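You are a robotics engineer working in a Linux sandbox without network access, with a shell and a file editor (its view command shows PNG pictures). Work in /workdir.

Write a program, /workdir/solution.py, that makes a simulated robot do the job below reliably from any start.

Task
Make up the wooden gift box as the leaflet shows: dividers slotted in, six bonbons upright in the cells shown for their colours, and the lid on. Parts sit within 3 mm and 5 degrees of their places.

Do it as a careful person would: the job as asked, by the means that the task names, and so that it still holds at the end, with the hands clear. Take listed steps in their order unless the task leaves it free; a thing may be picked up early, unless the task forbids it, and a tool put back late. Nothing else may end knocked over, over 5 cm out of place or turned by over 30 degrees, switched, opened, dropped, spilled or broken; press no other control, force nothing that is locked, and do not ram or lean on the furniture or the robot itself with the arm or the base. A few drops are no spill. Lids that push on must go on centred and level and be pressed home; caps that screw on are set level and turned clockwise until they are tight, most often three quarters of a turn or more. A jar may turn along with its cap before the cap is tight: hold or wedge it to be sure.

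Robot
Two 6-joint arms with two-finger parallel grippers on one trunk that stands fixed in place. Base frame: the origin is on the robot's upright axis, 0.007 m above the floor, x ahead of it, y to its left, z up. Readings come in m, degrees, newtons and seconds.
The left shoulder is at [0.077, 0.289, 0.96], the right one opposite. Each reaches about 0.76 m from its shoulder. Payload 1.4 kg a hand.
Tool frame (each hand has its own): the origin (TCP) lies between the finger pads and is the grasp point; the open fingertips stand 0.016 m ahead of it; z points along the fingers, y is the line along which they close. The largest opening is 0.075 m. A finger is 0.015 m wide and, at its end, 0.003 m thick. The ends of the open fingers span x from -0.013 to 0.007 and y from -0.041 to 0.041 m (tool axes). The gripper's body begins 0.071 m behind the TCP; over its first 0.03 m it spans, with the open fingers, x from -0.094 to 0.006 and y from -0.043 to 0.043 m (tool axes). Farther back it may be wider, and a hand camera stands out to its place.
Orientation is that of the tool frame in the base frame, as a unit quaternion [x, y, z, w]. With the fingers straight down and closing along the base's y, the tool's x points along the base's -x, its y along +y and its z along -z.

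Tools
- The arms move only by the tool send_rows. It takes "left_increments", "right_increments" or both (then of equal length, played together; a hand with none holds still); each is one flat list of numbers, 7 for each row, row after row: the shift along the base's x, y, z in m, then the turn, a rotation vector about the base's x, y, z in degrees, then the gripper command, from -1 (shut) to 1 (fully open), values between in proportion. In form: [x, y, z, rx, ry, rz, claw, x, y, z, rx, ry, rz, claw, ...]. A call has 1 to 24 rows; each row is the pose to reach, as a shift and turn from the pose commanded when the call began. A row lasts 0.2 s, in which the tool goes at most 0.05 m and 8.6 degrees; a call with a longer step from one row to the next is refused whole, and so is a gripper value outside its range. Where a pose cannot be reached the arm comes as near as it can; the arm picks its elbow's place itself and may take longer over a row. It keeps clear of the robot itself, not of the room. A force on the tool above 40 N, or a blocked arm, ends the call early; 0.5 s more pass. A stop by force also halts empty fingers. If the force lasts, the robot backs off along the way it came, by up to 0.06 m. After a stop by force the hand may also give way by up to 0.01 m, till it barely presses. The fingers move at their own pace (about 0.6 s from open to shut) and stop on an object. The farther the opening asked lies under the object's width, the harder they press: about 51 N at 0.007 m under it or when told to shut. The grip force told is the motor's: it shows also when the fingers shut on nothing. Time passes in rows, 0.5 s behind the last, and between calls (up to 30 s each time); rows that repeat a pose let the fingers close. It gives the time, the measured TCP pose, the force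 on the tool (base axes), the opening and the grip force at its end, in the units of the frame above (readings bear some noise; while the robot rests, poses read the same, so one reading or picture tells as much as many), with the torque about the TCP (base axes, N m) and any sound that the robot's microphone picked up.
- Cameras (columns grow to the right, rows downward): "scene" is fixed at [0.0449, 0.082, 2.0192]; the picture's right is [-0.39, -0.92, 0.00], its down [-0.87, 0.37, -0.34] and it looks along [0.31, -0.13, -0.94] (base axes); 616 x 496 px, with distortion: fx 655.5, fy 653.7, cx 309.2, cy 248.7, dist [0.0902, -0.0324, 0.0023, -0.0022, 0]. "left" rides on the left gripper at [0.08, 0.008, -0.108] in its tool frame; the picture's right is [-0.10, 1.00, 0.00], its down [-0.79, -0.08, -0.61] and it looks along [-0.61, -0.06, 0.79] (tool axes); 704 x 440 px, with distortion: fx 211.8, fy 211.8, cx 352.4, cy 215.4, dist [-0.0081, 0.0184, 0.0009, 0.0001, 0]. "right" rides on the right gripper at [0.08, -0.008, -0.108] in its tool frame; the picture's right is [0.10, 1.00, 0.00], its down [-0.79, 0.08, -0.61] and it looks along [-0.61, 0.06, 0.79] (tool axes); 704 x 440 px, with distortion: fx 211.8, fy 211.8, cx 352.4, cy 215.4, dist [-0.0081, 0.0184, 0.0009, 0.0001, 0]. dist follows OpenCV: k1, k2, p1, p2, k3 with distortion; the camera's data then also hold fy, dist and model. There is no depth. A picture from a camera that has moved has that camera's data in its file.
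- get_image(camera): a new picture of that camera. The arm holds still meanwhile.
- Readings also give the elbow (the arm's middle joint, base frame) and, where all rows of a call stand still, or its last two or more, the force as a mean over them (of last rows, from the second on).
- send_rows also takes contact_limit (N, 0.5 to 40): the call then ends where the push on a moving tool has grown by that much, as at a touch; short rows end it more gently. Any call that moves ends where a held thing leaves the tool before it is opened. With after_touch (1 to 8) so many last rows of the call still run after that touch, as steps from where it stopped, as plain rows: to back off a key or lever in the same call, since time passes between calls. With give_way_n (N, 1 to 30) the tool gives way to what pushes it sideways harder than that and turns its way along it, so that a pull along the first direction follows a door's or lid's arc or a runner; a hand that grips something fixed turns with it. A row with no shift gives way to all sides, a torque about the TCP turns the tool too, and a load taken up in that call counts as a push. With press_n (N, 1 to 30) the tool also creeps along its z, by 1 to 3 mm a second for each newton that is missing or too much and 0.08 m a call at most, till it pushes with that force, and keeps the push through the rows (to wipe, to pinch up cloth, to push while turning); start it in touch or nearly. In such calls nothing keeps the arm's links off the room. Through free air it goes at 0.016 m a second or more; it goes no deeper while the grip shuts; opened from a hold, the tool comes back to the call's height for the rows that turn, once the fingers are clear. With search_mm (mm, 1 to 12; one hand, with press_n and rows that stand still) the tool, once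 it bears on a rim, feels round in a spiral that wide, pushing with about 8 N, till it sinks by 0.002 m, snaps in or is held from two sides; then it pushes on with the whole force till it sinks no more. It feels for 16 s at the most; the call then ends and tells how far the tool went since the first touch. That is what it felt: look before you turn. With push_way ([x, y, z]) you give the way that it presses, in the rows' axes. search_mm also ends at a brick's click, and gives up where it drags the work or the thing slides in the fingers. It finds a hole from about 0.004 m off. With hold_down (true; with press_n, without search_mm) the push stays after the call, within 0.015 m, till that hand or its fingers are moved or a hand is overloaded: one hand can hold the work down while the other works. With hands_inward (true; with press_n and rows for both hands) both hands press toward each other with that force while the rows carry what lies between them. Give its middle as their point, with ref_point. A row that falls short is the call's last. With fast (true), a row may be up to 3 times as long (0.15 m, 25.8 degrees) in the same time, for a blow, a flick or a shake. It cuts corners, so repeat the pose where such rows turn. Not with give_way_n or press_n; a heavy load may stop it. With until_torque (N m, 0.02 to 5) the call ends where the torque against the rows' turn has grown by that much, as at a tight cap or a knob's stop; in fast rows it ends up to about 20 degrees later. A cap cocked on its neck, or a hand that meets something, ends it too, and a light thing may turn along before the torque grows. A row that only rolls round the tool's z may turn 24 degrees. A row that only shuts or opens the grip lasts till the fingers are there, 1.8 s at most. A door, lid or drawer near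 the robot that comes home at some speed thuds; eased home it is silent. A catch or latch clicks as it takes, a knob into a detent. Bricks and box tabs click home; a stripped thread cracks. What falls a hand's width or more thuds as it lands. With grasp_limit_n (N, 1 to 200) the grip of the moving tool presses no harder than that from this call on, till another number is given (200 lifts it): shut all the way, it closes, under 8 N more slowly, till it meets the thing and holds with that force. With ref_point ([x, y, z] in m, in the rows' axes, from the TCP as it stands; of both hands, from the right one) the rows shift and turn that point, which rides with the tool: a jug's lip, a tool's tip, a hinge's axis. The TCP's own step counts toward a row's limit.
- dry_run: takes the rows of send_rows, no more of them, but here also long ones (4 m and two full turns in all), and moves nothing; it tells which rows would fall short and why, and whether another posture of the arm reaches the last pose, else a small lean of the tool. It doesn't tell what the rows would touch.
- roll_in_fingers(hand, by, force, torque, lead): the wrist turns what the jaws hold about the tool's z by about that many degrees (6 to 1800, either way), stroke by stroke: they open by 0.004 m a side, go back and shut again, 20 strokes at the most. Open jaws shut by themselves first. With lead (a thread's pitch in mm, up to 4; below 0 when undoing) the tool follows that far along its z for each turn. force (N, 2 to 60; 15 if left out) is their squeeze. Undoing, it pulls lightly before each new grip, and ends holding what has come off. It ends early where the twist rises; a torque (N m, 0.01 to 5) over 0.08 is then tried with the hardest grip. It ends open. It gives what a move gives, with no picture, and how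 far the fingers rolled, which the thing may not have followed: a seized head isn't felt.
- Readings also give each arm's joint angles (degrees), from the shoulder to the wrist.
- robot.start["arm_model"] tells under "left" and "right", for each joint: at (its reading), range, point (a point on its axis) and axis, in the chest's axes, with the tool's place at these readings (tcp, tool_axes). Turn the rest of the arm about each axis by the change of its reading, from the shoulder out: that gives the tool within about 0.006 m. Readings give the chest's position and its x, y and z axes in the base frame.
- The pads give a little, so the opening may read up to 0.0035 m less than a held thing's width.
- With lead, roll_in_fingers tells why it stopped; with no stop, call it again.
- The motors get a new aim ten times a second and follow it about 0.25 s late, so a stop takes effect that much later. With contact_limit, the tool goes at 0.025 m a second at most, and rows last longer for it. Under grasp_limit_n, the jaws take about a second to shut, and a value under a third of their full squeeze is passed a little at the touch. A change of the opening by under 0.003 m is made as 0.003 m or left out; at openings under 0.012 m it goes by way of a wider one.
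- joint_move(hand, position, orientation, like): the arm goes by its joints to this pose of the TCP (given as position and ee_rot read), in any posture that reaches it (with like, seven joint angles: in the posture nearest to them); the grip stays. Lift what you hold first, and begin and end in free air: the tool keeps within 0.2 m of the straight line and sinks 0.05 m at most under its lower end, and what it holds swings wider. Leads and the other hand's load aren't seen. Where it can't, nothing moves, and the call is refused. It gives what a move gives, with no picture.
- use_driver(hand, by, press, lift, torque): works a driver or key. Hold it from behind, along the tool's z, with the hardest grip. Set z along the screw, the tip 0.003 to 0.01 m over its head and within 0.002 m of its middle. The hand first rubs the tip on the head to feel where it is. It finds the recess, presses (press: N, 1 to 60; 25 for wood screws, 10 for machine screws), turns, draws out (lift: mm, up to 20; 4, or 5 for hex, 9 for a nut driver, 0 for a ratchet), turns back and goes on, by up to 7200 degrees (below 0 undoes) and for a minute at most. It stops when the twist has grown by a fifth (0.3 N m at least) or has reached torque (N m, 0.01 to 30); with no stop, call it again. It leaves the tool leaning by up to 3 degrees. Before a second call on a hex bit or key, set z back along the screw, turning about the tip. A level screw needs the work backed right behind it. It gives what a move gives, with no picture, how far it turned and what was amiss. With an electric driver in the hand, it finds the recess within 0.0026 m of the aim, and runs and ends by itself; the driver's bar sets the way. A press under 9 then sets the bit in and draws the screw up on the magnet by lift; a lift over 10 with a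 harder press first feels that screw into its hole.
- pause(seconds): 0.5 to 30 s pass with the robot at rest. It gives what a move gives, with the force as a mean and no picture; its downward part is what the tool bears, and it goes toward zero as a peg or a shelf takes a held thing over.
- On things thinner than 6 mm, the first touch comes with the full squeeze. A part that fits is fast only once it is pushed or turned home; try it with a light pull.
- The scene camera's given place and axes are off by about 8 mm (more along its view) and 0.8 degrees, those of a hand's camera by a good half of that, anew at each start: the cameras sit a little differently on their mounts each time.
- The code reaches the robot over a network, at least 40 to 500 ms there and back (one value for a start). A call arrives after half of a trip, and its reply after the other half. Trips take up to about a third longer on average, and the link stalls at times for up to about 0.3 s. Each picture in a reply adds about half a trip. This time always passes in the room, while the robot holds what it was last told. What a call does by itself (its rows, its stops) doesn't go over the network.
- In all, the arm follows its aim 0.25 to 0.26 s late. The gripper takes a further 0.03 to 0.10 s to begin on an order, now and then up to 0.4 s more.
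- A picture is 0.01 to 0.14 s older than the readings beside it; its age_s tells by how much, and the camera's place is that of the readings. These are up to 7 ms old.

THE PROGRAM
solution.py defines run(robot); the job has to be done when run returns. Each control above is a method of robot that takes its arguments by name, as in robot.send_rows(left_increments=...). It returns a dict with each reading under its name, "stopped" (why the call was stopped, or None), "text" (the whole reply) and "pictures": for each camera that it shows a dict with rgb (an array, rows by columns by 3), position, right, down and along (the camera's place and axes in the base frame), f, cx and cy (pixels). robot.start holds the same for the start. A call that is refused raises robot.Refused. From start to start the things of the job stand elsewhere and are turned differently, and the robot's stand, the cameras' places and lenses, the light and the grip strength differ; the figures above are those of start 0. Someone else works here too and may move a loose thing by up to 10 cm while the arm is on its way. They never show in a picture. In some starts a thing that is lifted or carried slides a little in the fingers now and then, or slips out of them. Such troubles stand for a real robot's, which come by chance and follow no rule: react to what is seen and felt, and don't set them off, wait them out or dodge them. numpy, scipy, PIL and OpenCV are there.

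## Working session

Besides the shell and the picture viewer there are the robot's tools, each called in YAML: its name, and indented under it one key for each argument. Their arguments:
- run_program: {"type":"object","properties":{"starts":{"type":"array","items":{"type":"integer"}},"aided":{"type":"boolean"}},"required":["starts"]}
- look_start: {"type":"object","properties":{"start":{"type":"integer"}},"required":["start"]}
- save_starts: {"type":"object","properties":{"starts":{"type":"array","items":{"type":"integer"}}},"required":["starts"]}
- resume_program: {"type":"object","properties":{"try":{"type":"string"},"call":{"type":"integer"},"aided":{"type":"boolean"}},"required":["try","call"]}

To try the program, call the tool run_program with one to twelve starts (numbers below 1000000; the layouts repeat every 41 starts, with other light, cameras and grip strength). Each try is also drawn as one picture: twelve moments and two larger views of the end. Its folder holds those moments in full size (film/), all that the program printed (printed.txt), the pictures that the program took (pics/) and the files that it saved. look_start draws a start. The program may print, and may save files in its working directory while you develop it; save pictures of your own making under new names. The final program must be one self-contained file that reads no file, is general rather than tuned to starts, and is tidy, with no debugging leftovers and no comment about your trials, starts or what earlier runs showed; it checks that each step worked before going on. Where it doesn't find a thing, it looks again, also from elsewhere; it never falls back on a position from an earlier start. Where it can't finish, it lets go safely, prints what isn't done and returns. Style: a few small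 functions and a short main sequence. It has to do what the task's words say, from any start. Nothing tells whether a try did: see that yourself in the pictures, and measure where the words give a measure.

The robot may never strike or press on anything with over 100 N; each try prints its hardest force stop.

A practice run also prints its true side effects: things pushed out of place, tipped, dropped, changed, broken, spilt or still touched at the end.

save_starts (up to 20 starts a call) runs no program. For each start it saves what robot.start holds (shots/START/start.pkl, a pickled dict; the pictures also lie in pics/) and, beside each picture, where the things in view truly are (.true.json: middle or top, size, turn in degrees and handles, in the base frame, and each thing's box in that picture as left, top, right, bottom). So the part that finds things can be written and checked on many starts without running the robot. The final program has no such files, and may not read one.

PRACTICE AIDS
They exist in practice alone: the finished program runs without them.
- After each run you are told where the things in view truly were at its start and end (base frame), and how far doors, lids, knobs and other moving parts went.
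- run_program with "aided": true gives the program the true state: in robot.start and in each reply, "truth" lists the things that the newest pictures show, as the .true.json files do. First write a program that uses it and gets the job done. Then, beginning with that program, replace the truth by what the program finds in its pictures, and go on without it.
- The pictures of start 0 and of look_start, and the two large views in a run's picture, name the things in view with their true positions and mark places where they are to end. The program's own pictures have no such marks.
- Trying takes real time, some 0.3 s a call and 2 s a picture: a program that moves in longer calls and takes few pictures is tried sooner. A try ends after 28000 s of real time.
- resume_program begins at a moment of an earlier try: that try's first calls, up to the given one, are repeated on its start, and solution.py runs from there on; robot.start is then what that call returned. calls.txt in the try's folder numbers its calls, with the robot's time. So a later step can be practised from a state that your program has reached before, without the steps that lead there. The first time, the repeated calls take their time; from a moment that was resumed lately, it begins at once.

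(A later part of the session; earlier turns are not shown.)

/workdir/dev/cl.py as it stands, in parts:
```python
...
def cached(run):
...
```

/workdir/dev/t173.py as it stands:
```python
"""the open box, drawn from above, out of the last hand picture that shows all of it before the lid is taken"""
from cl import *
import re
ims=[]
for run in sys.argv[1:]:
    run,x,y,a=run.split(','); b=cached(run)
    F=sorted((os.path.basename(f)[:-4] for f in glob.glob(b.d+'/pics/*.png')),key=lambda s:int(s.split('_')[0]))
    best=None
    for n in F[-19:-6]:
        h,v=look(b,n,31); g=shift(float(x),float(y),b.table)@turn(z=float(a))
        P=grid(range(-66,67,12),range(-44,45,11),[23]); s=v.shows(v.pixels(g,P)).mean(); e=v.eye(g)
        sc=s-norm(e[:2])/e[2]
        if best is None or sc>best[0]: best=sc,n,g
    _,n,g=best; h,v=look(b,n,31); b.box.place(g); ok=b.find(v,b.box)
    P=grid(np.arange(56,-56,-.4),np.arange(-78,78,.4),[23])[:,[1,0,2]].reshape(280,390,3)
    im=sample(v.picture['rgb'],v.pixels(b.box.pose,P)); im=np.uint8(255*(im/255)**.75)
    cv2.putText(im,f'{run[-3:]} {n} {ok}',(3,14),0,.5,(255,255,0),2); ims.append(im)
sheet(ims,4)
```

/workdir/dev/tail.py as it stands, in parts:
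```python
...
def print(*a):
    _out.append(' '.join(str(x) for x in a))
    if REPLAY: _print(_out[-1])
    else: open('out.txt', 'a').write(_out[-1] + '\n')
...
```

run_program:
  starts: [400,401,402,403,404,405,406,407,408,409]

```text
start 400: the program ran to its end; ended at 899 s after 437 calls; force stops 0; side effects: none; picture: runs/097_start400/film.png
truly, at the start (base frame, m): wooden gift box middle [0.46, 0.11, 0.76], turned -169.0 degrees; long divider middle [0.344, 0.286, 0.761], turned -27.0 degrees; short divider middle [0.326, 0.251, 0.761], turned -27.0 degrees; short divider middle [0.308, 0.215, 0.761], turned -27.0 degrees; brown bonbon middle [0.334, -0.027, 0.756], turned 90.0 degrees; purple bonbon middle [0.392, -0.027, 0.756], turned 90.0 degrees; green bonbon middle [0.392, -0.085, 0.756], turned 90.0 degrees; orange bonbon middle [0.45, -0.027, 0.756], turned 90.0 degrees; pink bonbon middle [0.45, -0.085, 0.756], turned 90.0 degrees; white bonbon middle [0.508, -0.085, 0.756], turned 90.0 degrees; gift box lid middle [0.492, 0.391, 0.754], turned 97.0 degrees; slat rack middle [0.326, 0.251, 0.749], turned -117.0 degrees; yellow bonbon middle [0.334, -0.085, 0.756], turned 90.0 degrees; bonbon dish middle [0.421, -0.056, 0.744], turned -90.0 degrees; blue bonbon middle [0.508, -0.027, 0.756], turned 90.0 degrees; gift box leaflet middle [0.721, 0.174, 0.873], turned -93.0 degrees
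truly, at the end (base frame, m): wooden gift box middle [0.452, 0.115, 0.76], turned -168.0 degrees; gift box lid middle [0.452, 0.115, 0.788], turned 12.0 degrees; slat rack middle [0.327, 0.251, 0.749], turned -118.0 degrees; yellow bonbon middle [0.334, -0.085, 0.756], turned 90.0 degrees; price rail middle [0.574, 0.716, 0.766], turned 3.0 degrees; bonbon dish middle [0.421, -0.056, 0.744], turned -90.0 degrees
Done. Seen off their places by: long divider 0.0, short divider 2.4, short divider 0.3, green bonbon 0.8, brown bonbon 0.7, pink bonbon 0.3, orange bonbon 2.1, white bonbon 0.3, purple bonbon 0.9, lid 0.7

start 401: the program ran to its end; ended at 897 s after 400 calls; force stops 0; side effects: none; picture: runs/097_start401/film.png
truly, at the start (base frame, m): wooden gift box middle [0.581, -0.023, 0.77], turned -127.0 degrees; long divider middle [0.409, 0.084, 0.771], turned 12.0 degrees; short divider middle [0.418, 0.045, 0.771], turned 12.0 degrees; short divider middle [0.426, 0.006, 0.771], turned 12.0 degrees; brown bonbon middle [0.317, -0.197, 0.766], turned 93.0 degrees; purple bonbon middle [0.375, -0.194, 0.766], turned 93.0 degrees; green bonbon middle [0.378, -0.252, 0.766], turned 93.0 degrees; orange bonbon middle [0.433, -0.19, 0.766], turned 93.0 degrees; pink bonbon middle [0.436, -0.248, 0.766], turned 93.0 degrees; white bonbon middle [0.494, -0.245, 0.766], turned 93.0 degrees; gift box lid middle [0.535, 0.197, 0.764], turned -98.0 degrees; yellow bonbon middle [0.32, -0.255, 0.766], turned 93.0 degrees; bonbon dish middle [0.405, -0.221, 0.754], turned -87.0 degrees; blue bonbon middle [0.491, -0.187, 0.766], turned 93.0 degrees; slat rack middle [0.418, 0.045, 0.759], turned -78.0 degrees
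truly, at the end (base frame, m): wooden gift box middle [0.388, -0.104, 0.77], turned -178.0 degrees; gift box lid middle [0.388, -0.104, 0.797], turned 2.0 degrees; yellow bonbon middle [0.32, -0.255, 0.766], turned 93.0 degrees; bonbon dish middle [0.405, -0.221, 0.754], turned -87.0 degrees; blue bonbon middle [0.491, -0.187, 0.766], turned 93.0 degrees; slat rack middle [0.418, 0.047, 0.759], turned -77.0 degrees
Trying again: the short divider has slid in the fingers
Done. Seen off their places by: long divider 0.3, short divider 0.0, short divider 0.3, green bonbon 0.8, brown bonbon 1.3, pink bonbon 0.9, orange bonbon 0.8, white bonbon 0.1, purple bonbon 0.8, lid 0.7

start 402: the program ran to its end; ended at 708 s after 321 calls; force stops 0; side effects: none; picture: runs/097_start402/film.png
truly, at the start (base frame, m): wooden gift box middle [0.339, 0.147, 0.757], turned -178.0 degrees; long divider middle [0.285, 0.333, 0.758], turned -27.0 degrees; short divider middle [0.267, 0.297, 0.758], turned -27.0 degrees; short divider middle [0.249, 0.262, 0.758], turned -27.0 degrees; brown bonbon middle [0.285, -0.06, 0.754], turned 95.0 degrees; purple bonbon middle [0.343, -0.055, 0.754], turned 95.0 degrees; green bonbon middle [0.347, -0.113, 0.754], turned 95.0 degrees; orange bonbon middle [0.4, -0.051, 0.754], turned 95.0 degrees; pink bonbon middle [0.405, -0.108, 0.754], turned 95.0 degrees; white bonbon middle [0.463, -0.104, 0.754], turned 95.0 degrees; gift box lid middle [0.47, 0.304, 0.752], turned -96.0 degrees; slat rack middle [0.267, 0.297, 0.746], turned -117.0 degrees; gift box leaflet middle [0.678, 0.138, 0.87], turned -94.0 degrees; blue bonbon middle [0.458, -0.046, 0.754], turned 95.0 degrees; yellow bonbon middle [0.29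, -0.118, 0.754], turned 95.0 degrees; bonbon dish middle [0.374, -0.082, 0.741], turned -85.0 degrees
truly, at the end (base frame, m): wooden gift box middle [0.328, 0.156, 0.757], turned -178.0 degrees; gift box lid middle [0.328, 0.155, 0.785], turned -178.0 degrees; slat rack middle [0.266, 0.296, 0.746], turned -117.0 degrees; yellow bonbon middle [0.29, -0.118, 0.754], turned 95.0 degrees; bonbon dish middle [0.374, -0.082, 0.741], turned -85.0 degrees; price rail middle [0.58, 0.666, 0.763], turned 0.0 degrees; cross brace middle [0.58, 0.712, 0.769], turned 0.0 degrees
Done. Seen off their places by: long divider 0.0, short divider 1.8, short divider 0.3, green bonbon 1.1, brown bonbon 1.7, pink bonbon 1.2, orange bonbon 0.1, white bonbon 0.6, purple bonbon 1.5, lid 0.3

start 403: the program ran to its end; ended at 688 s after 316 calls; force stops 0; side effects: none; picture: runs/097_start403/film.png
truly, at the start (base frame, m): wooden gift box middle [0.471, 0.181, 0.77], turned 121.0 degrees; long divider middle [0.334, 0.417, 0.771], turned 36.0 degrees; short divider middle [0.357, 0.385, 0.771], turned 36.0 degrees; short divider middle [0.38, 0.352, 0.771], turned 36.0 degrees; brown bonbon middle [0.361, 0.01, 0.766], turned 91.0 degrees; purple bonbon middle [0.419, 0.01, 0.766], turned 91.0 degrees; green bonbon middle [0.419, -0.048, 0.766], turned 91.0 degrees; orange bonbon middle [0.477, 0.011, 0.766], turned 91.0 degrees; pink bonbon middle [0.477, -0.047, 0.766], turned 91.0 degrees; white bonbon middle [0.535, -0.046, 0.766], turned 91.0 degrees; gift box lid middle [0.495, 0.461, 0.764], turned -67.0 degrees; slat rack middle [0.357, 0.385, 0.759], turned -54.0 degrees; yellow bonbon middle [0.361, -0.048, 0.766], turned 91.0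 degrees; bonbon dish middle [0.448, -0.018, 0.754], turned -89.0 degrees; blue bonbon middle [0.535, 0.012, 0.766], turned 91.0 degrees; gift box leaflet middle [0.729, 0.297, 0.883], turned -88.0 degrees
truly, at the end (base frame, m): wooden gift box middle [0.46, 0.184, 0.77], turned 121.0 degrees; gift box lid middle [0.461, 0.183, 0.798], turned -59.0 degrees; slat rack middle [0.358, 0.384, 0.759], turned -54.0 degrees; yellow bonbon middle [0.361, -0.048, 0.766], turned 91.0 degrees; gift box leaflet middle [0.729, 0.297, 0.883], turned -88.0 degrees
Done. Seen off their places by: long divider 0.0, short divider 0.0, short divider 0.0, green bonbon 0.7, brown bonbon 2.0, pink bonbon 0.7, orange bonbon 0.2, white bonbon 1.1, purple bonbon 0.8, lid 0.2

start 404: the program ran to its end; ended at 791 s after 341 calls; force stops 0; side effects: none; picture: runs/097_start404/film.png
truly, at the start (base frame, m): wooden gift box middle [0.348, -0.023, 0.764], turned -166.0 degrees; long divider middle [0.46, 0.276, 0.765], turned 16.0 degrees; short divider middle [0.471, 0.238, 0.765], turned 16.0 degrees; short divider middle [0.482, 0.2, 0.765], turned 16.0 degrees; brown bonbon middle [0.444, -0.151, 0.76], turned 95.0 degrees; purple bonbon middle [0.501, -0.146, 0.76], turned 95.0 degrees; green bonbon middle [0.507, -0.204, 0.76], turned 95.0 degrees; orange bonbon middle [0.559, -0.141, 0.76], turned 95.0 degrees; pink bonbon middle [0.564, -0.198, 0.76], turned 95.0 degrees; white bonbon middle [0.622, -0.193, 0.76], turned 95.0 degrees; gift box lid middle [0.539, 0.081, 0.758], turned -154.0 degrees; yellow bonbon middle [0.449, -0.209, 0.76], turned 95.0 degrees; bonbon dish middle [0.533, -0.172, 0.748], turned -85.0 degrees; slat rack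 middle [0.471, 0.238, 0.753], turned -74.0 degrees; blue bonbon middle [0.617, -0.135, 0.76], turned 95.0 degrees
truly, at the end (base frame, m): wooden gift box middle [0.339, -0.013, 0.764], turned -167.0 degrees; gift box lid middle [0.338, -0.013, 0.792], turned -167.0 degrees; yellow bonbon middle [0.449, -0.209, 0.76], turned 95.0 degrees; slat rack middle [0.47, 0.24, 0.753], turned -74.0 degrees; bonbon dish middle [0.533, -0.172, 0.748], turned -85.0 degrees; price rail middle [0.633, 0.558, 0.77], turned 4.0 degrees; cross brace middle [0.63, 0.604, 0.776], turned 4.0 degrees; header sign middle [0.627, 0.65, 0.789], turned 4.0 degrees
Done. Seen off their places by: long divider 0.3, short divider 0.3, short divider 0.3, green bonbon 0.3, brown bonbon 0.9, pink bonbon 0.9, orange bonbon 1.6, white bonbon 0.5, purple bonbon 0.3, lid 0.2

start 405: the program ran to its end; ended at 1426 s after 601 calls; force stops 0; side effects: none; picture: runs/097_start405/film.png
truly, at the start (base frame, m): wooden gift box middle [0.414, 0.019, 0.75], turned -95.0 degrees; long divider middle [0.494, 0.287, 0.751], turned 29.0 degrees; short divider middle [0.514, 0.252, 0.751], turned 29.0 degrees; short divider middle [0.533, 0.218, 0.751], turned 29.0 degrees; brown bonbon middle [0.493, -0.136, 0.747], turned 96.0 degrees; purple bonbon middle [0.551, -0.13, 0.747], turned 96.0 degrees; green bonbon middle [0.556, -0.188, 0.747], turned 96.0 degrees; orange bonbon middle [0.608, -0.125, 0.747], turned 96.0 degrees; pink bonbon middle [0.614, -0.182, 0.747], turned 96.0 degrees; white bonbon middle [0.672, -0.177, 0.747], turned 96.0 degrees; gift box lid middle [0.597, 0.019, 0.745], turned -99.0 degrees; slat rack middle [0.514, 0.252, 0.739], turned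 -61.0 degrees
truly, at the end (base frame, m): wooden gift box middle [0.408, 0.028, 0.75], turned -94.0 degrees; gift box lid middle [0.408, 0.027, 0.778], turned -94.0 degrees; slat rack middle [0.513, 0.254, 0.739], turned -61.0 degrees; yellow bonbon middle [0.498, -0.193, 0.747], turned 96.0 degrees
Trying again: the right hand was stopped: stopped in row 9 (right hand): the held thing left the tool; the commanded pose is now the measured one
Done. Seen off their places by: long divider 0.0, short divider 0.3, short divider 0.3, green bonbon 0.1, brown bonbon 0.9, pink bonbon 0.2, orange bonbon 0.4, white bonbon 1.5, purple bonbon 1.2, lid 0.5

start 406: the program ran to its end; ended at 842 s after 353 calls; force stops 0; side effects: none; picture: runs/097_start406/film.png
truly, at the start (base frame, m): wooden gift box middle [0.409, -0.071, 0.76], turned -41.0 degrees; long divider middle [0.53, 0.154, 0.761], turned 0.0 degrees; short divider middle [0.53, 0.114, 0.761], turned 0.0 degrees; short divider middle [0.531, 0.074, 0.761], turned 0.0 degrees; brown bonbon middle [0.36, -0.238, 0.757], turned 85.0 degrees; purple bonbon middle [0.418, -0.243, 0.757], turned 85.0 degrees; green bonbon middle [0.412, -0.301, 0.757], turned 85.0 degrees; orange bonbon middle [0.476, -0.249, 0.757], turned 85.0 degrees; pink bonbon middle [0.47, -0.306, 0.757], turned 85.0 degrees; white bonbon middle [0.528, -0.312, 0.757], turned 85.0 degrees; gift box lid middle [0.61, -0.077, 0.755], turned 67.0 degrees; yellow bonbon middle [0.355, -0.296, 0.757], turned 85.0 degrees; bonbon dish middle [0.444, -0.275, 0.744], turned -95.0 degrees; slat rack middle [0.53, 0.114, 0.749], turned -90.0 degrees
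truly, at the end (base frame, m): wooden gift box middle [0.36, -0.086, 0.76], turned 76.0 degrees; long divider middle [0.36, -0.086, 0.754], turned -104.0 degrees; short divider middle [0.366, -0.065, 0.754], turned -14.0 degrees; short divider middle [0.355, -0.107, 0.754], turned -14.0 degrees; brown bonbon middle [0.382, -0.092, 0.758], turned 74.0 degrees; purple bonbon middle [0.349, -0.038, 0.758], turned 163.0 degrees; green bonbon middle [0.372, -0.134, 0.758], turned 162.0 degrees; orange bonbon middle [0.327, -0.124, 0.758], turned 163.0 degrees; pink bonbon middle [0.394, -0.049, 0.758], turned 162.0 degrees; white bonbon middle [0.339, -0.081, 0.758], turned 73.0 degrees; gift box lid middle [0.361, -0.086, 0.788], turned 76.0 degrees; yellow bonbon middle [0.355, -0.296, 0.757], turned 85.0 degrees; bonbon dish middle [0.444, -0.275, 0.744], turned -95.0 degrees; blue bonbon middle [0.533, -0.254, 0.757], turned 85.0 degrees; slat rack middle [0.531, 0.115, 0.749], turned -90.0 degrees
Done. Seen off their places by: long divider 0.0, short divider 0.0, short divider 0.0, green bonbon 1.6, brown bonbon 0.8, pink bonbon 1.3, orange bonbon 0.1, white bonbon 0.9, purple bonbon 0.4, lid 0.4

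start 407: the program ran to its end; ended at 884 s after 413 calls; force stops 0; side effects: none; picture: runs/097_start407/film.png
truly, at the start (base frame, m): wooden gift box middle [0.509, 0.053, 0.755], turned -160.0 degrees; long divider middle [0.349, 0.197, 0.756], turned 1.0 degrees; short divider middle [0.35, 0.157, 0.756], turned 1.0 degrees; short divider middle [0.351, 0.117, 0.756], turned 1.0 degrees; brown bonbon middle [0.322, -0.172, 0.752], turned 96.0 degrees; purple bonbon middle [0.379, -0.165, 0.752], turned 96.0 degrees; green bonbon middle [0.386, -0.223, 0.752], turned 96.0 degrees; orange bonbon middle [0.437, -0.159, 0.752], turned 96.0 degrees; pink bonbon middle [0.443, -0.217, 0.752], turned 96.0 degrees; white bonbon middle [0.501, -0.21, 0.752], turned 96.0 degrees; gift box lid middle [0.528, 0.221, 0.75], turned -102.0 degrees; yellow bonbon middle [0.328, -0.23, 0.752], turned 96.0 degrees; slat rack middle [0.35, 0.157, 0.744], turned -89.0 degrees; bonbon dish middle [0.411, -0.191, 0.739], turned -84.0 degrees; blue bonbon middle [0.495, -0.152, 0.752], turned 96.0 degrees
truly, at the end (base frame, m): wooden gift box middle [0.497, 0.058, 0.755], turned -160.0 degrees; gift box lid middle [0.497, 0.058, 0.783], turned -160.0 degrees; yellow bonbon middle [0.328, -0.23, 0.752], turned 96.0 degrees; bonbon dish middle [0.411, -0.191, 0.739], turned -84.0 degrees; slat rack middle [0.35, 0.156, 0.744], turned -89.0 degrees; blue bonbon middle [0.495, -0.153, 0.752], turned 96.0 degrees; price rail middle [0.636, 0.526, 0.761], turned 2.0 degrees; cross brace middle [0.635, 0.572, 0.767], turned 2.0 degrees; header sign middle [0.634, 0.618, 0.78], turned 2.0 degrees; board rack middle [0.634, 0.618, 0.747], turned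 -88.0 degrees
Done. Seen off their places by: long divider 0.0, short divider 0.3, short divider 1.2, green bonbon 2.4, brown bonbon 0.5, pink bonbon 0.9, orange bonbon 1.4, white bonbon 0.6, purple bonbon 0.9, lid 0.7

start 408: the program ran to its end; ended at 997 s after 386 calls; force stops 0; side effects: none; picture: runs/097_start408/film.png
truly, at the start (base frame, m): wooden gift box middle [0.498, 0.079, 0.752], turned -25.0 degrees; long divider middle [0.475, 0.323, 0.753], turned -34.0 degrees; short divider middle [0.453, 0.289, 0.753], turned -34.0 degrees; short divider middle [0.431, 0.256, 0.753], turned -34.0 degrees; brown bonbon middle [0.367, -0.102, 0.748], turned 83.0 degrees; purple bonbon middle [0.425, -0.109, 0.748], turned 83.0 degrees; green bonbon middle [0.418, -0.166, 0.748], turned 83.0 degrees; orange bonbon middle [0.482, -0.116, 0.748], turned 83.0 degrees; pink bonbon middle [0.475, -0.173, 0.748], turned 83.0 degrees; white bonbon middle [0.533, -0.18, 0.748], turned 83.0 degrees; gift box lid middle [0.614, 0.287, 0.746], turned -100.0 degrees; yellow bonbon middle [0.36, -0.16, 0.748], turned 83.0 degrees; slat rack middle [0.453, 0.289, 0.741], turned -124.0 degrees; bonbon dish middle [0.45, -0.141, 0.736], turned -97.0 degrees
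truly, at the end (base frame, m): wooden gift box middle [0.393, 0.08, 0.752], turned -102.0 degrees; gift box lid middle [0.393, 0.08, 0.779], turned -102.0 degrees; slat rack middle [0.454, 0.291, 0.741], turned -124.0 degrees; yellow bonbon middle [0.36, -0.16, 0.748], turned 83.0 degrees; bonbon dish middle [0.45, -0.141, 0.736], turned -97.0 degrees; blue bonbon middle [0.54, -0.123, 0.748], turned 83.0 degrees
Done. Seen off their places by: long divider 0.3, short divider 0.9, short divider 0.3, green bonbon 0.4, brown bonbon 0.6, pink bonbon 0.4, orange bonbon 0.6, white bonbon 0.6, purple bonbon 1.3, lid 0.4

start 409: the program ran to its end; ended at 881 s after 387 calls; force stops 0; side effects: none; picture: runs/097_start409/film.png
truly, at the start (base frame, m): wooden gift box middle [0.533, 0.038, 0.769], turned 178.0 degrees; long divider middle [0.426, 0.208, 0.77], turned 4.0 degrees; short divider middle [0.429, 0.168, 0.77], turned 4.0 degrees; short divider middle [0.432, 0.128, 0.77], turned 4.0 degrees; brown bonbon middle [0.417, -0.206, 0.765], turned 92.0 degrees; purple bonbon middle [0.475, -0.205, 0.765], turned 92.0 degrees; green bonbon middle [0.476, -0.263, 0.765], turned 92.0 degrees; orange bonbon middle [0.533, -0.203, 0.765], turned 92.0 degrees; pink bonbon middle [0.534, -0.261, 0.765], turned 92.0 degrees; white bonbon middle [0.592, -0.26, 0.765], turned 92.0 degrees; gift box lid middle [0.605, 0.238, 0.763], turned -57.0 degrees; slat rack middle [0.429, 0.168, 0.758], turned -86.0 degrees; yellow bonbon middle [0.418, -0.264, 0.765], turned 92.0 degrees; bonbon dish middle [0.505, -0.233, 0.753], turned -88.0 degrees
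truly, at the end (base frame, m): wooden gift box middle [0.398, 0.009, 0.769], turned 91.0 degrees; gift box lid middle [0.398, 0.009, 0.797], turned -89.0 degrees; yellow bonbon middle [0.418, -0.264, 0.765], turned 92.0 degrees; slat rack middle [0.429, 0.168, 0.758], turned -86.0 degrees; bonbon dish middle [0.505, -0.233, 0.753], turned -88.0 degrees; blue bonbon middle [0.591, -0.202, 0.765], turned 92.0 degrees
Trying again: the orange bonbon is not where it was
Done. Seen off their places by: long divider 0.0, short divider 0.0, short divider 0.6, green bonbon 0.8, brown bonbon 1.7, pink bonbon 1.2, orange bonbon 1.0, white bonbon 1.1, purple bonbon 1.2, lid 0.4
```

```bash
cd /workdir/dev; (python3 -c "
from cl import *
for s in (400,401,402,403,404): cached('097_start%d'%s)" >/dev/null 2>&1 &  python3 -c "
from cl import *
for s in (405,406,407,408,409): cached('097_start%d'%s)" >/dev/null 2>&1; wait); python3 t173.py 097_start400,452,115,-168 097_start401,388,-104,-178 097_start402,328,156,-178 097_start403,460,184,121 097_start404,339,-13,-167 097_start405,408,28,-94 097_start406,360,-86,76 097_start407,497,58,-160 097_start408,393,80,-102 097_start409,398,9,91; ls -l ../tmp/a.png
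```

```text
-rw-r--r-- 1 agent agent 1516169 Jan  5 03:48 ../tmp/a.png
```

View /workdir/tmp/a.png

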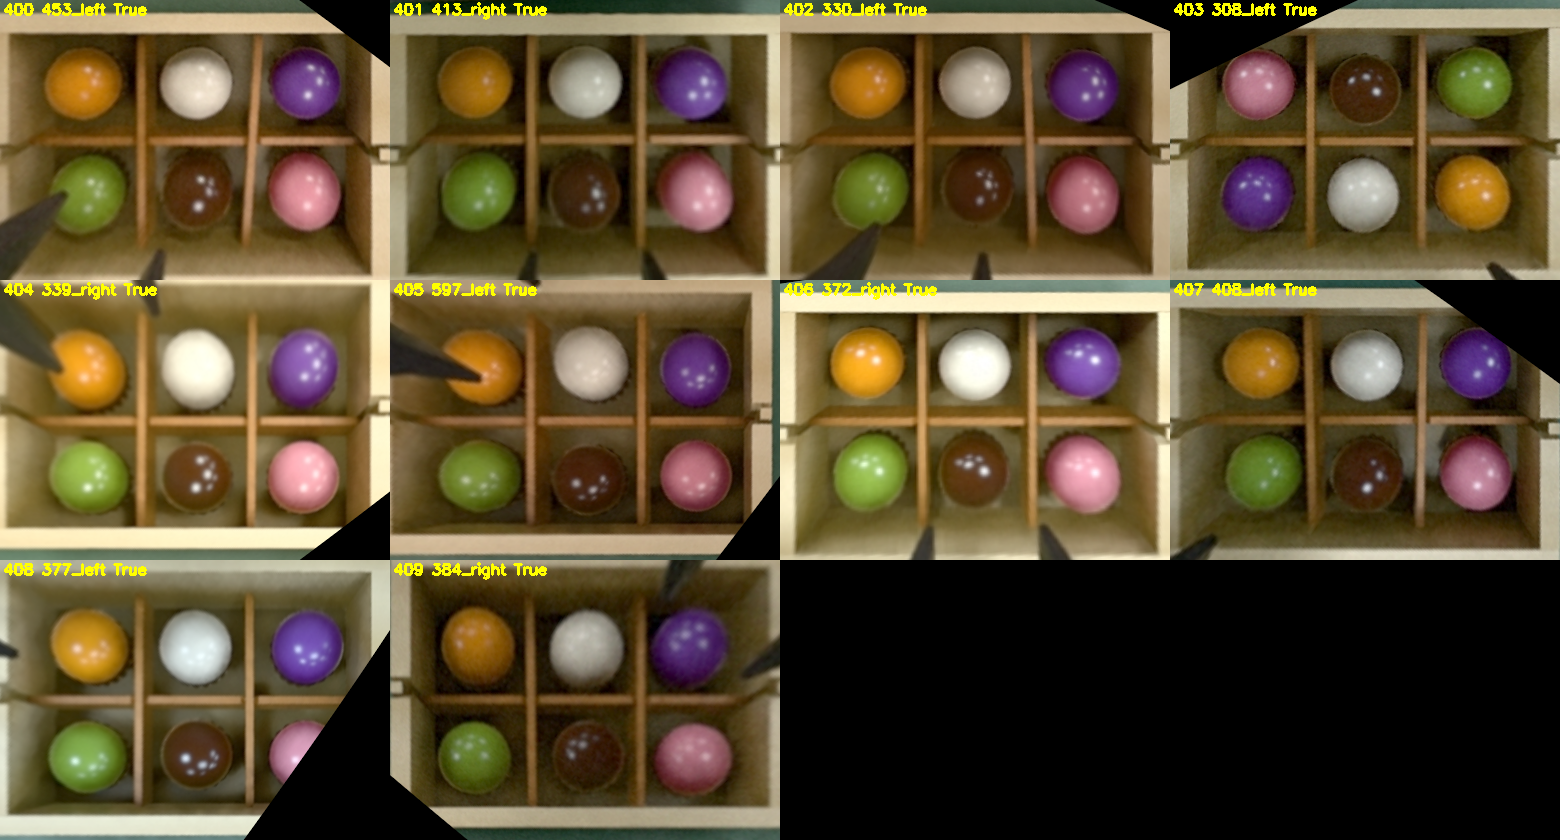

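```bash
cd /workdir; cat dev/cl.py; ls runs/097_start400/pics | grep png | sort -n | tail -30 | tr '\n' ' '; echo; head -3 runs/097_start405/calls.txt; grep -v "send_rows$\|get_image$" runs/097_start405/calls.txt | head
```

```text
"""rebuild the bench of a clean run from its pictures"""
from u import *
def pic(d,n):
    f=glob.glob(f'{d}/pics/{n}*.png')[0]; j=json.load(open(f[:-4]+'.json')); j['rgb']=cv2.imread(f)[...,::-1].copy(); j['hand']='left' if 'left' in f else 'right'; return j
def listed(s): return camera_pose(dict(position=[.08,.008*s,-.108],right=[-.1*s,1,0],down=[-.79,-.08*s,-.61],along=[-.61,-.06*s,.79]))
def rebuild(run):
    d=glob.glob('/workdir/runs/*'+run)[0]
    class R: pass
    r=R(); r.start={'pictures':{}}
    for n,s in(('left',1),('right',-1)):
        p=pic(d,'000_'+n); T=camera_pose(p)@inv(listed(s)); r.start['pictures'][n]=p
        r.start.update({n+'_position':T[:3,3]/1e3,n+'_ee_rot':Rotation.from_matrix(T[:3,:3]).as_quat(),n+'_gripper_width':.075,n+'_grip_force':0,n+'_wrist_force':[0,0,0]})
    b=Bench(r,[*dividers(),*bonbons(),box_lid()]); b.d=d
    F=sorted(os.path.basename(f)[:3] for f in glob.glob(d+'/pics/*.png'))[3:13]; shots=[]
    for h,fs in zip(b.hands,(F[:5],F[5:])):
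        h.listed=h.mount; P=[pic(d,n) for n in fs]; shots+=[(h,p,camera_pose(p)@inv(h.listed)) for p in P]
        h.mount,h.cast=find_mount(P,h.mount,75),table_tone(P)
    map_table(b,shots)
    for _ in range(2): calibrate(b,list(sightings_in(b,shots))); map_table(b,shots)
    return b
def cached(run):
    f=f'/workdir/tmp/cl_{run}.pkl'; keys=('errors','mount','cast','listed')
    if not os.path.exists(f):
        b=rebuild(run); pickle.dump((b.hands[0].robot.start,b.d,b.table,b.top,b.bare,[[getattr(h,k) for k in keys] for h in b.hands],[(t.offset,t.lost) for t in b.things]),open(f,'wb'))
    start,d,table,top,bare,H,T=pickle.load(open(f,'rb'))
    class R: pass
    r=R(); r.start=start; b=Bench(r,[*dividers(),*bonbons(),box_lid()]); b.d,b.table,b.top,b.bare=d,table,top,bare
    for h,v in zip(b.hands,H):
        for k,x in zip(keys,v): setattr(h,k,x)
    for t,(o,l) in zip(b.things,T): t.offset,t.lost=o,l
    return b
def look(b,n,opening):
    p=pic(b.d,n); h=b.hands[p['hand']=='right']; h.opening=opening; h.reading=camera_pose(p)@inv(h.listed); return h,h.view(p,h.reading)
386_left.png 389_left.png 391_left.png 393_left.png 395_left.png 398_left.png 403_left.png 407_left.png 410_left.png 417_left.png 419_left.png 421_left.png 423_left.png 427_left.png 429_left.png 432_left.png 435_left.png 438_left.png 440_left.png 442_left.png 446_left.png 449_left.png 453_left.png 455_left.png 459_left.png 462_left.png 468_left.png 470_left.png 473_left.png 481_left.png 
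1 2.9 s send_rows
2 6.5 s send_rows
3 6.7 s get_image
```

```bash
cd /workdir; python3 - <<'EOF'
import cv2,numpy as np,glob,os
F=sorted(glob.glob('/workdir/runs/097_start405/pics/*_right.png'),key=lambda f:int(os.path.basename(f).split('_')[0]))[6:]
F=F[::2] if len(F)>100 else F
ims=[]
for f in F:
    im=cv2.resize(cv2.imread(f)[40:280,212:492],(126,108),interpolation=cv2.INTER_AREA)
    cv2.putText(im,os.path.basename(f).split('_')[0],(2,104),0,.4,(0,255,255),1);ims.append(im)
while len(ims)%12: ims.append(ims[0]*0)
cv2.imwrite('tmp/b.png',np.vstack([np.hstack(ims[i:i+12]) for i in range(0,len(ims),12)]));print(len(F))
EOF
```

```text
88
```

View /workdir/tmp/b.png

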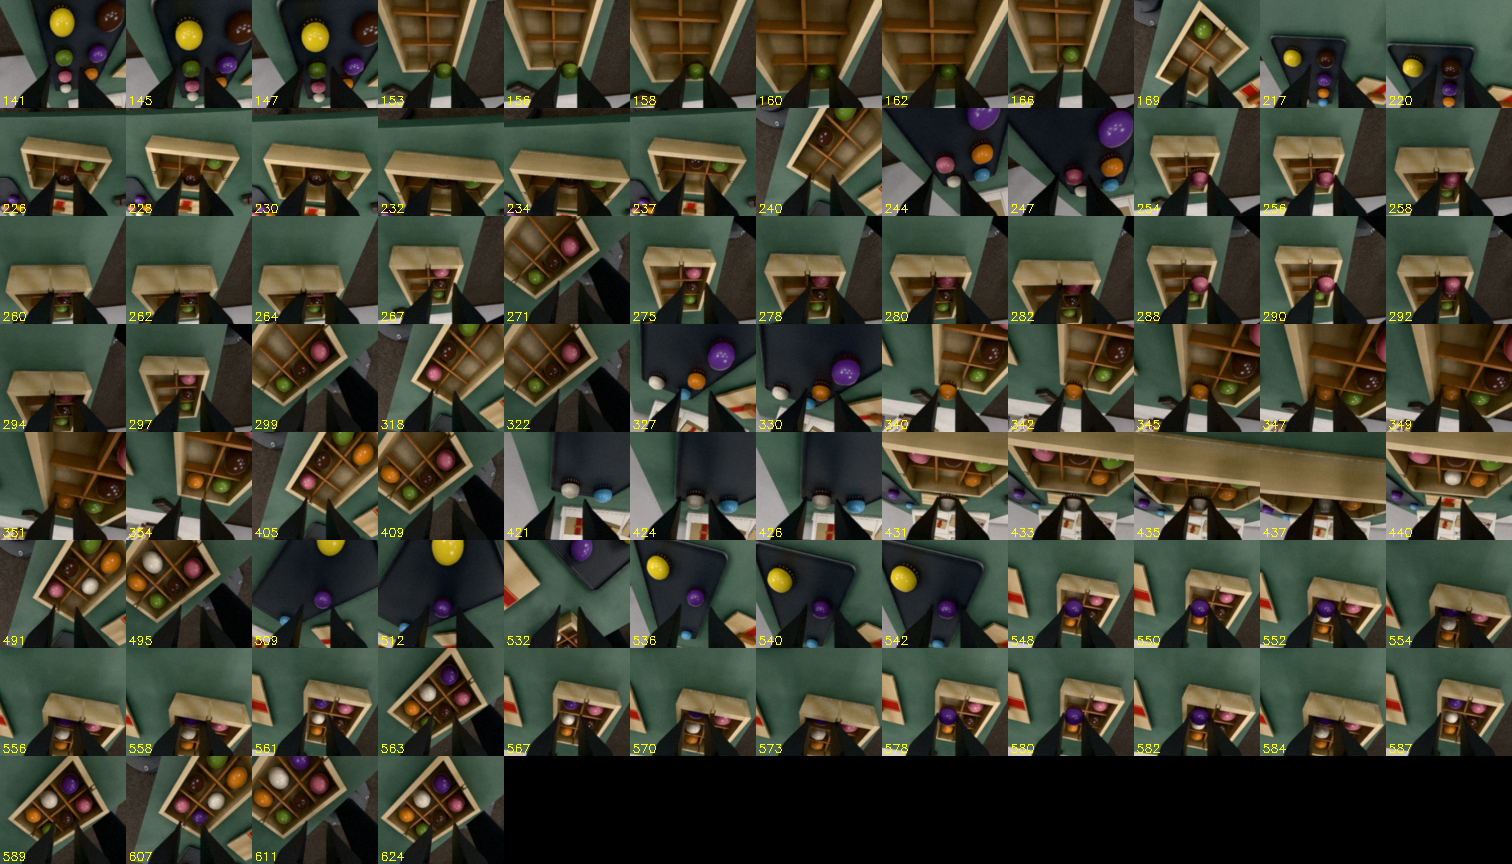

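```bash
cd /workdir; cmp solution.py tmp/sol_094.py && echo unchanged; sed -n 1,32p solution.py; echo ---; grep -nE "open\(|pickle|truth|imread|imwrite|np\.load|sleep|REC\b|TODO|debug|trial|earlier" solution.py; echo ---; grep -n "print(" solution.py; awk 'length>115' solution.py; python3 - <<'EOF'
import ast,re
s=open('/workdir/solution.py').read();t=ast.parse(s)
names=[n.name for n in ast.walk(t) if isinstance(n,(ast.FunctionDef,ast.ClassDef))]
names+=[x.id for n in t.body if isinstance(n,ast.Assign) for tg in n.targets for x in ast.walk(tg) if isinstance(x,ast.Name)]
names+=[a.asname or a.name for n in t.body if isinstance(n,(ast.Import,ast.ImportFrom)) for a in n.names]
print('unused:',[n for n in names if len(re.findall(r'\b'+n+r'\b',s))<2])
print('longest function:',max((n.end_lineno-n.lineno+1,n.name) for n in ast.walk(t) if isinstance(n,ast.FunctionDef)), 'lines', s.count('\n'))
EOF
```

```text
unchanged
"""Make up the bonbon gift box: dividers in, six bonbons in their cells, lid on.

Lengths are in mm, angles in degrees, and a pose is a 4 x 4 matrix. The arms' readings are too
rough for these fits, so each part is steered by the hand's camera: the outlines of the part, of
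the box and of the fingers are fitted to its pictures.
"""
from collections import namedtuple
from contextlib import suppress
from copy import copy
from functools import cached_property, partial
from itertools import product
from operator import itemgetter

import cv2
import numpy as np
from numpy.linalg import inv, norm
from scipy.optimize import least_squares
from scipy.spatial.transform import Rotation


class Trouble(Exception):
    """A step did not go as planned, but may be tried again."""


class Impossible(Exception):
    """The job cannot be finished."""


# ------------------------------------------------------------------------------------- poses

UP = np.array([0.0, 0, 1])

---
---
1662:            print("Trying again:", trouble)
1741:        print("Done. Seen off their places by:", ", ".join(f"{p.name} {p.error:.1f}" for p in bench.parts))
1743:        print(f"Stopping, as {reason}. Not in place:", ", ".join(p.name for p in bench.parts if not p.done))
unused: []
longest function: (32, 'calibrate') lines 1744
```

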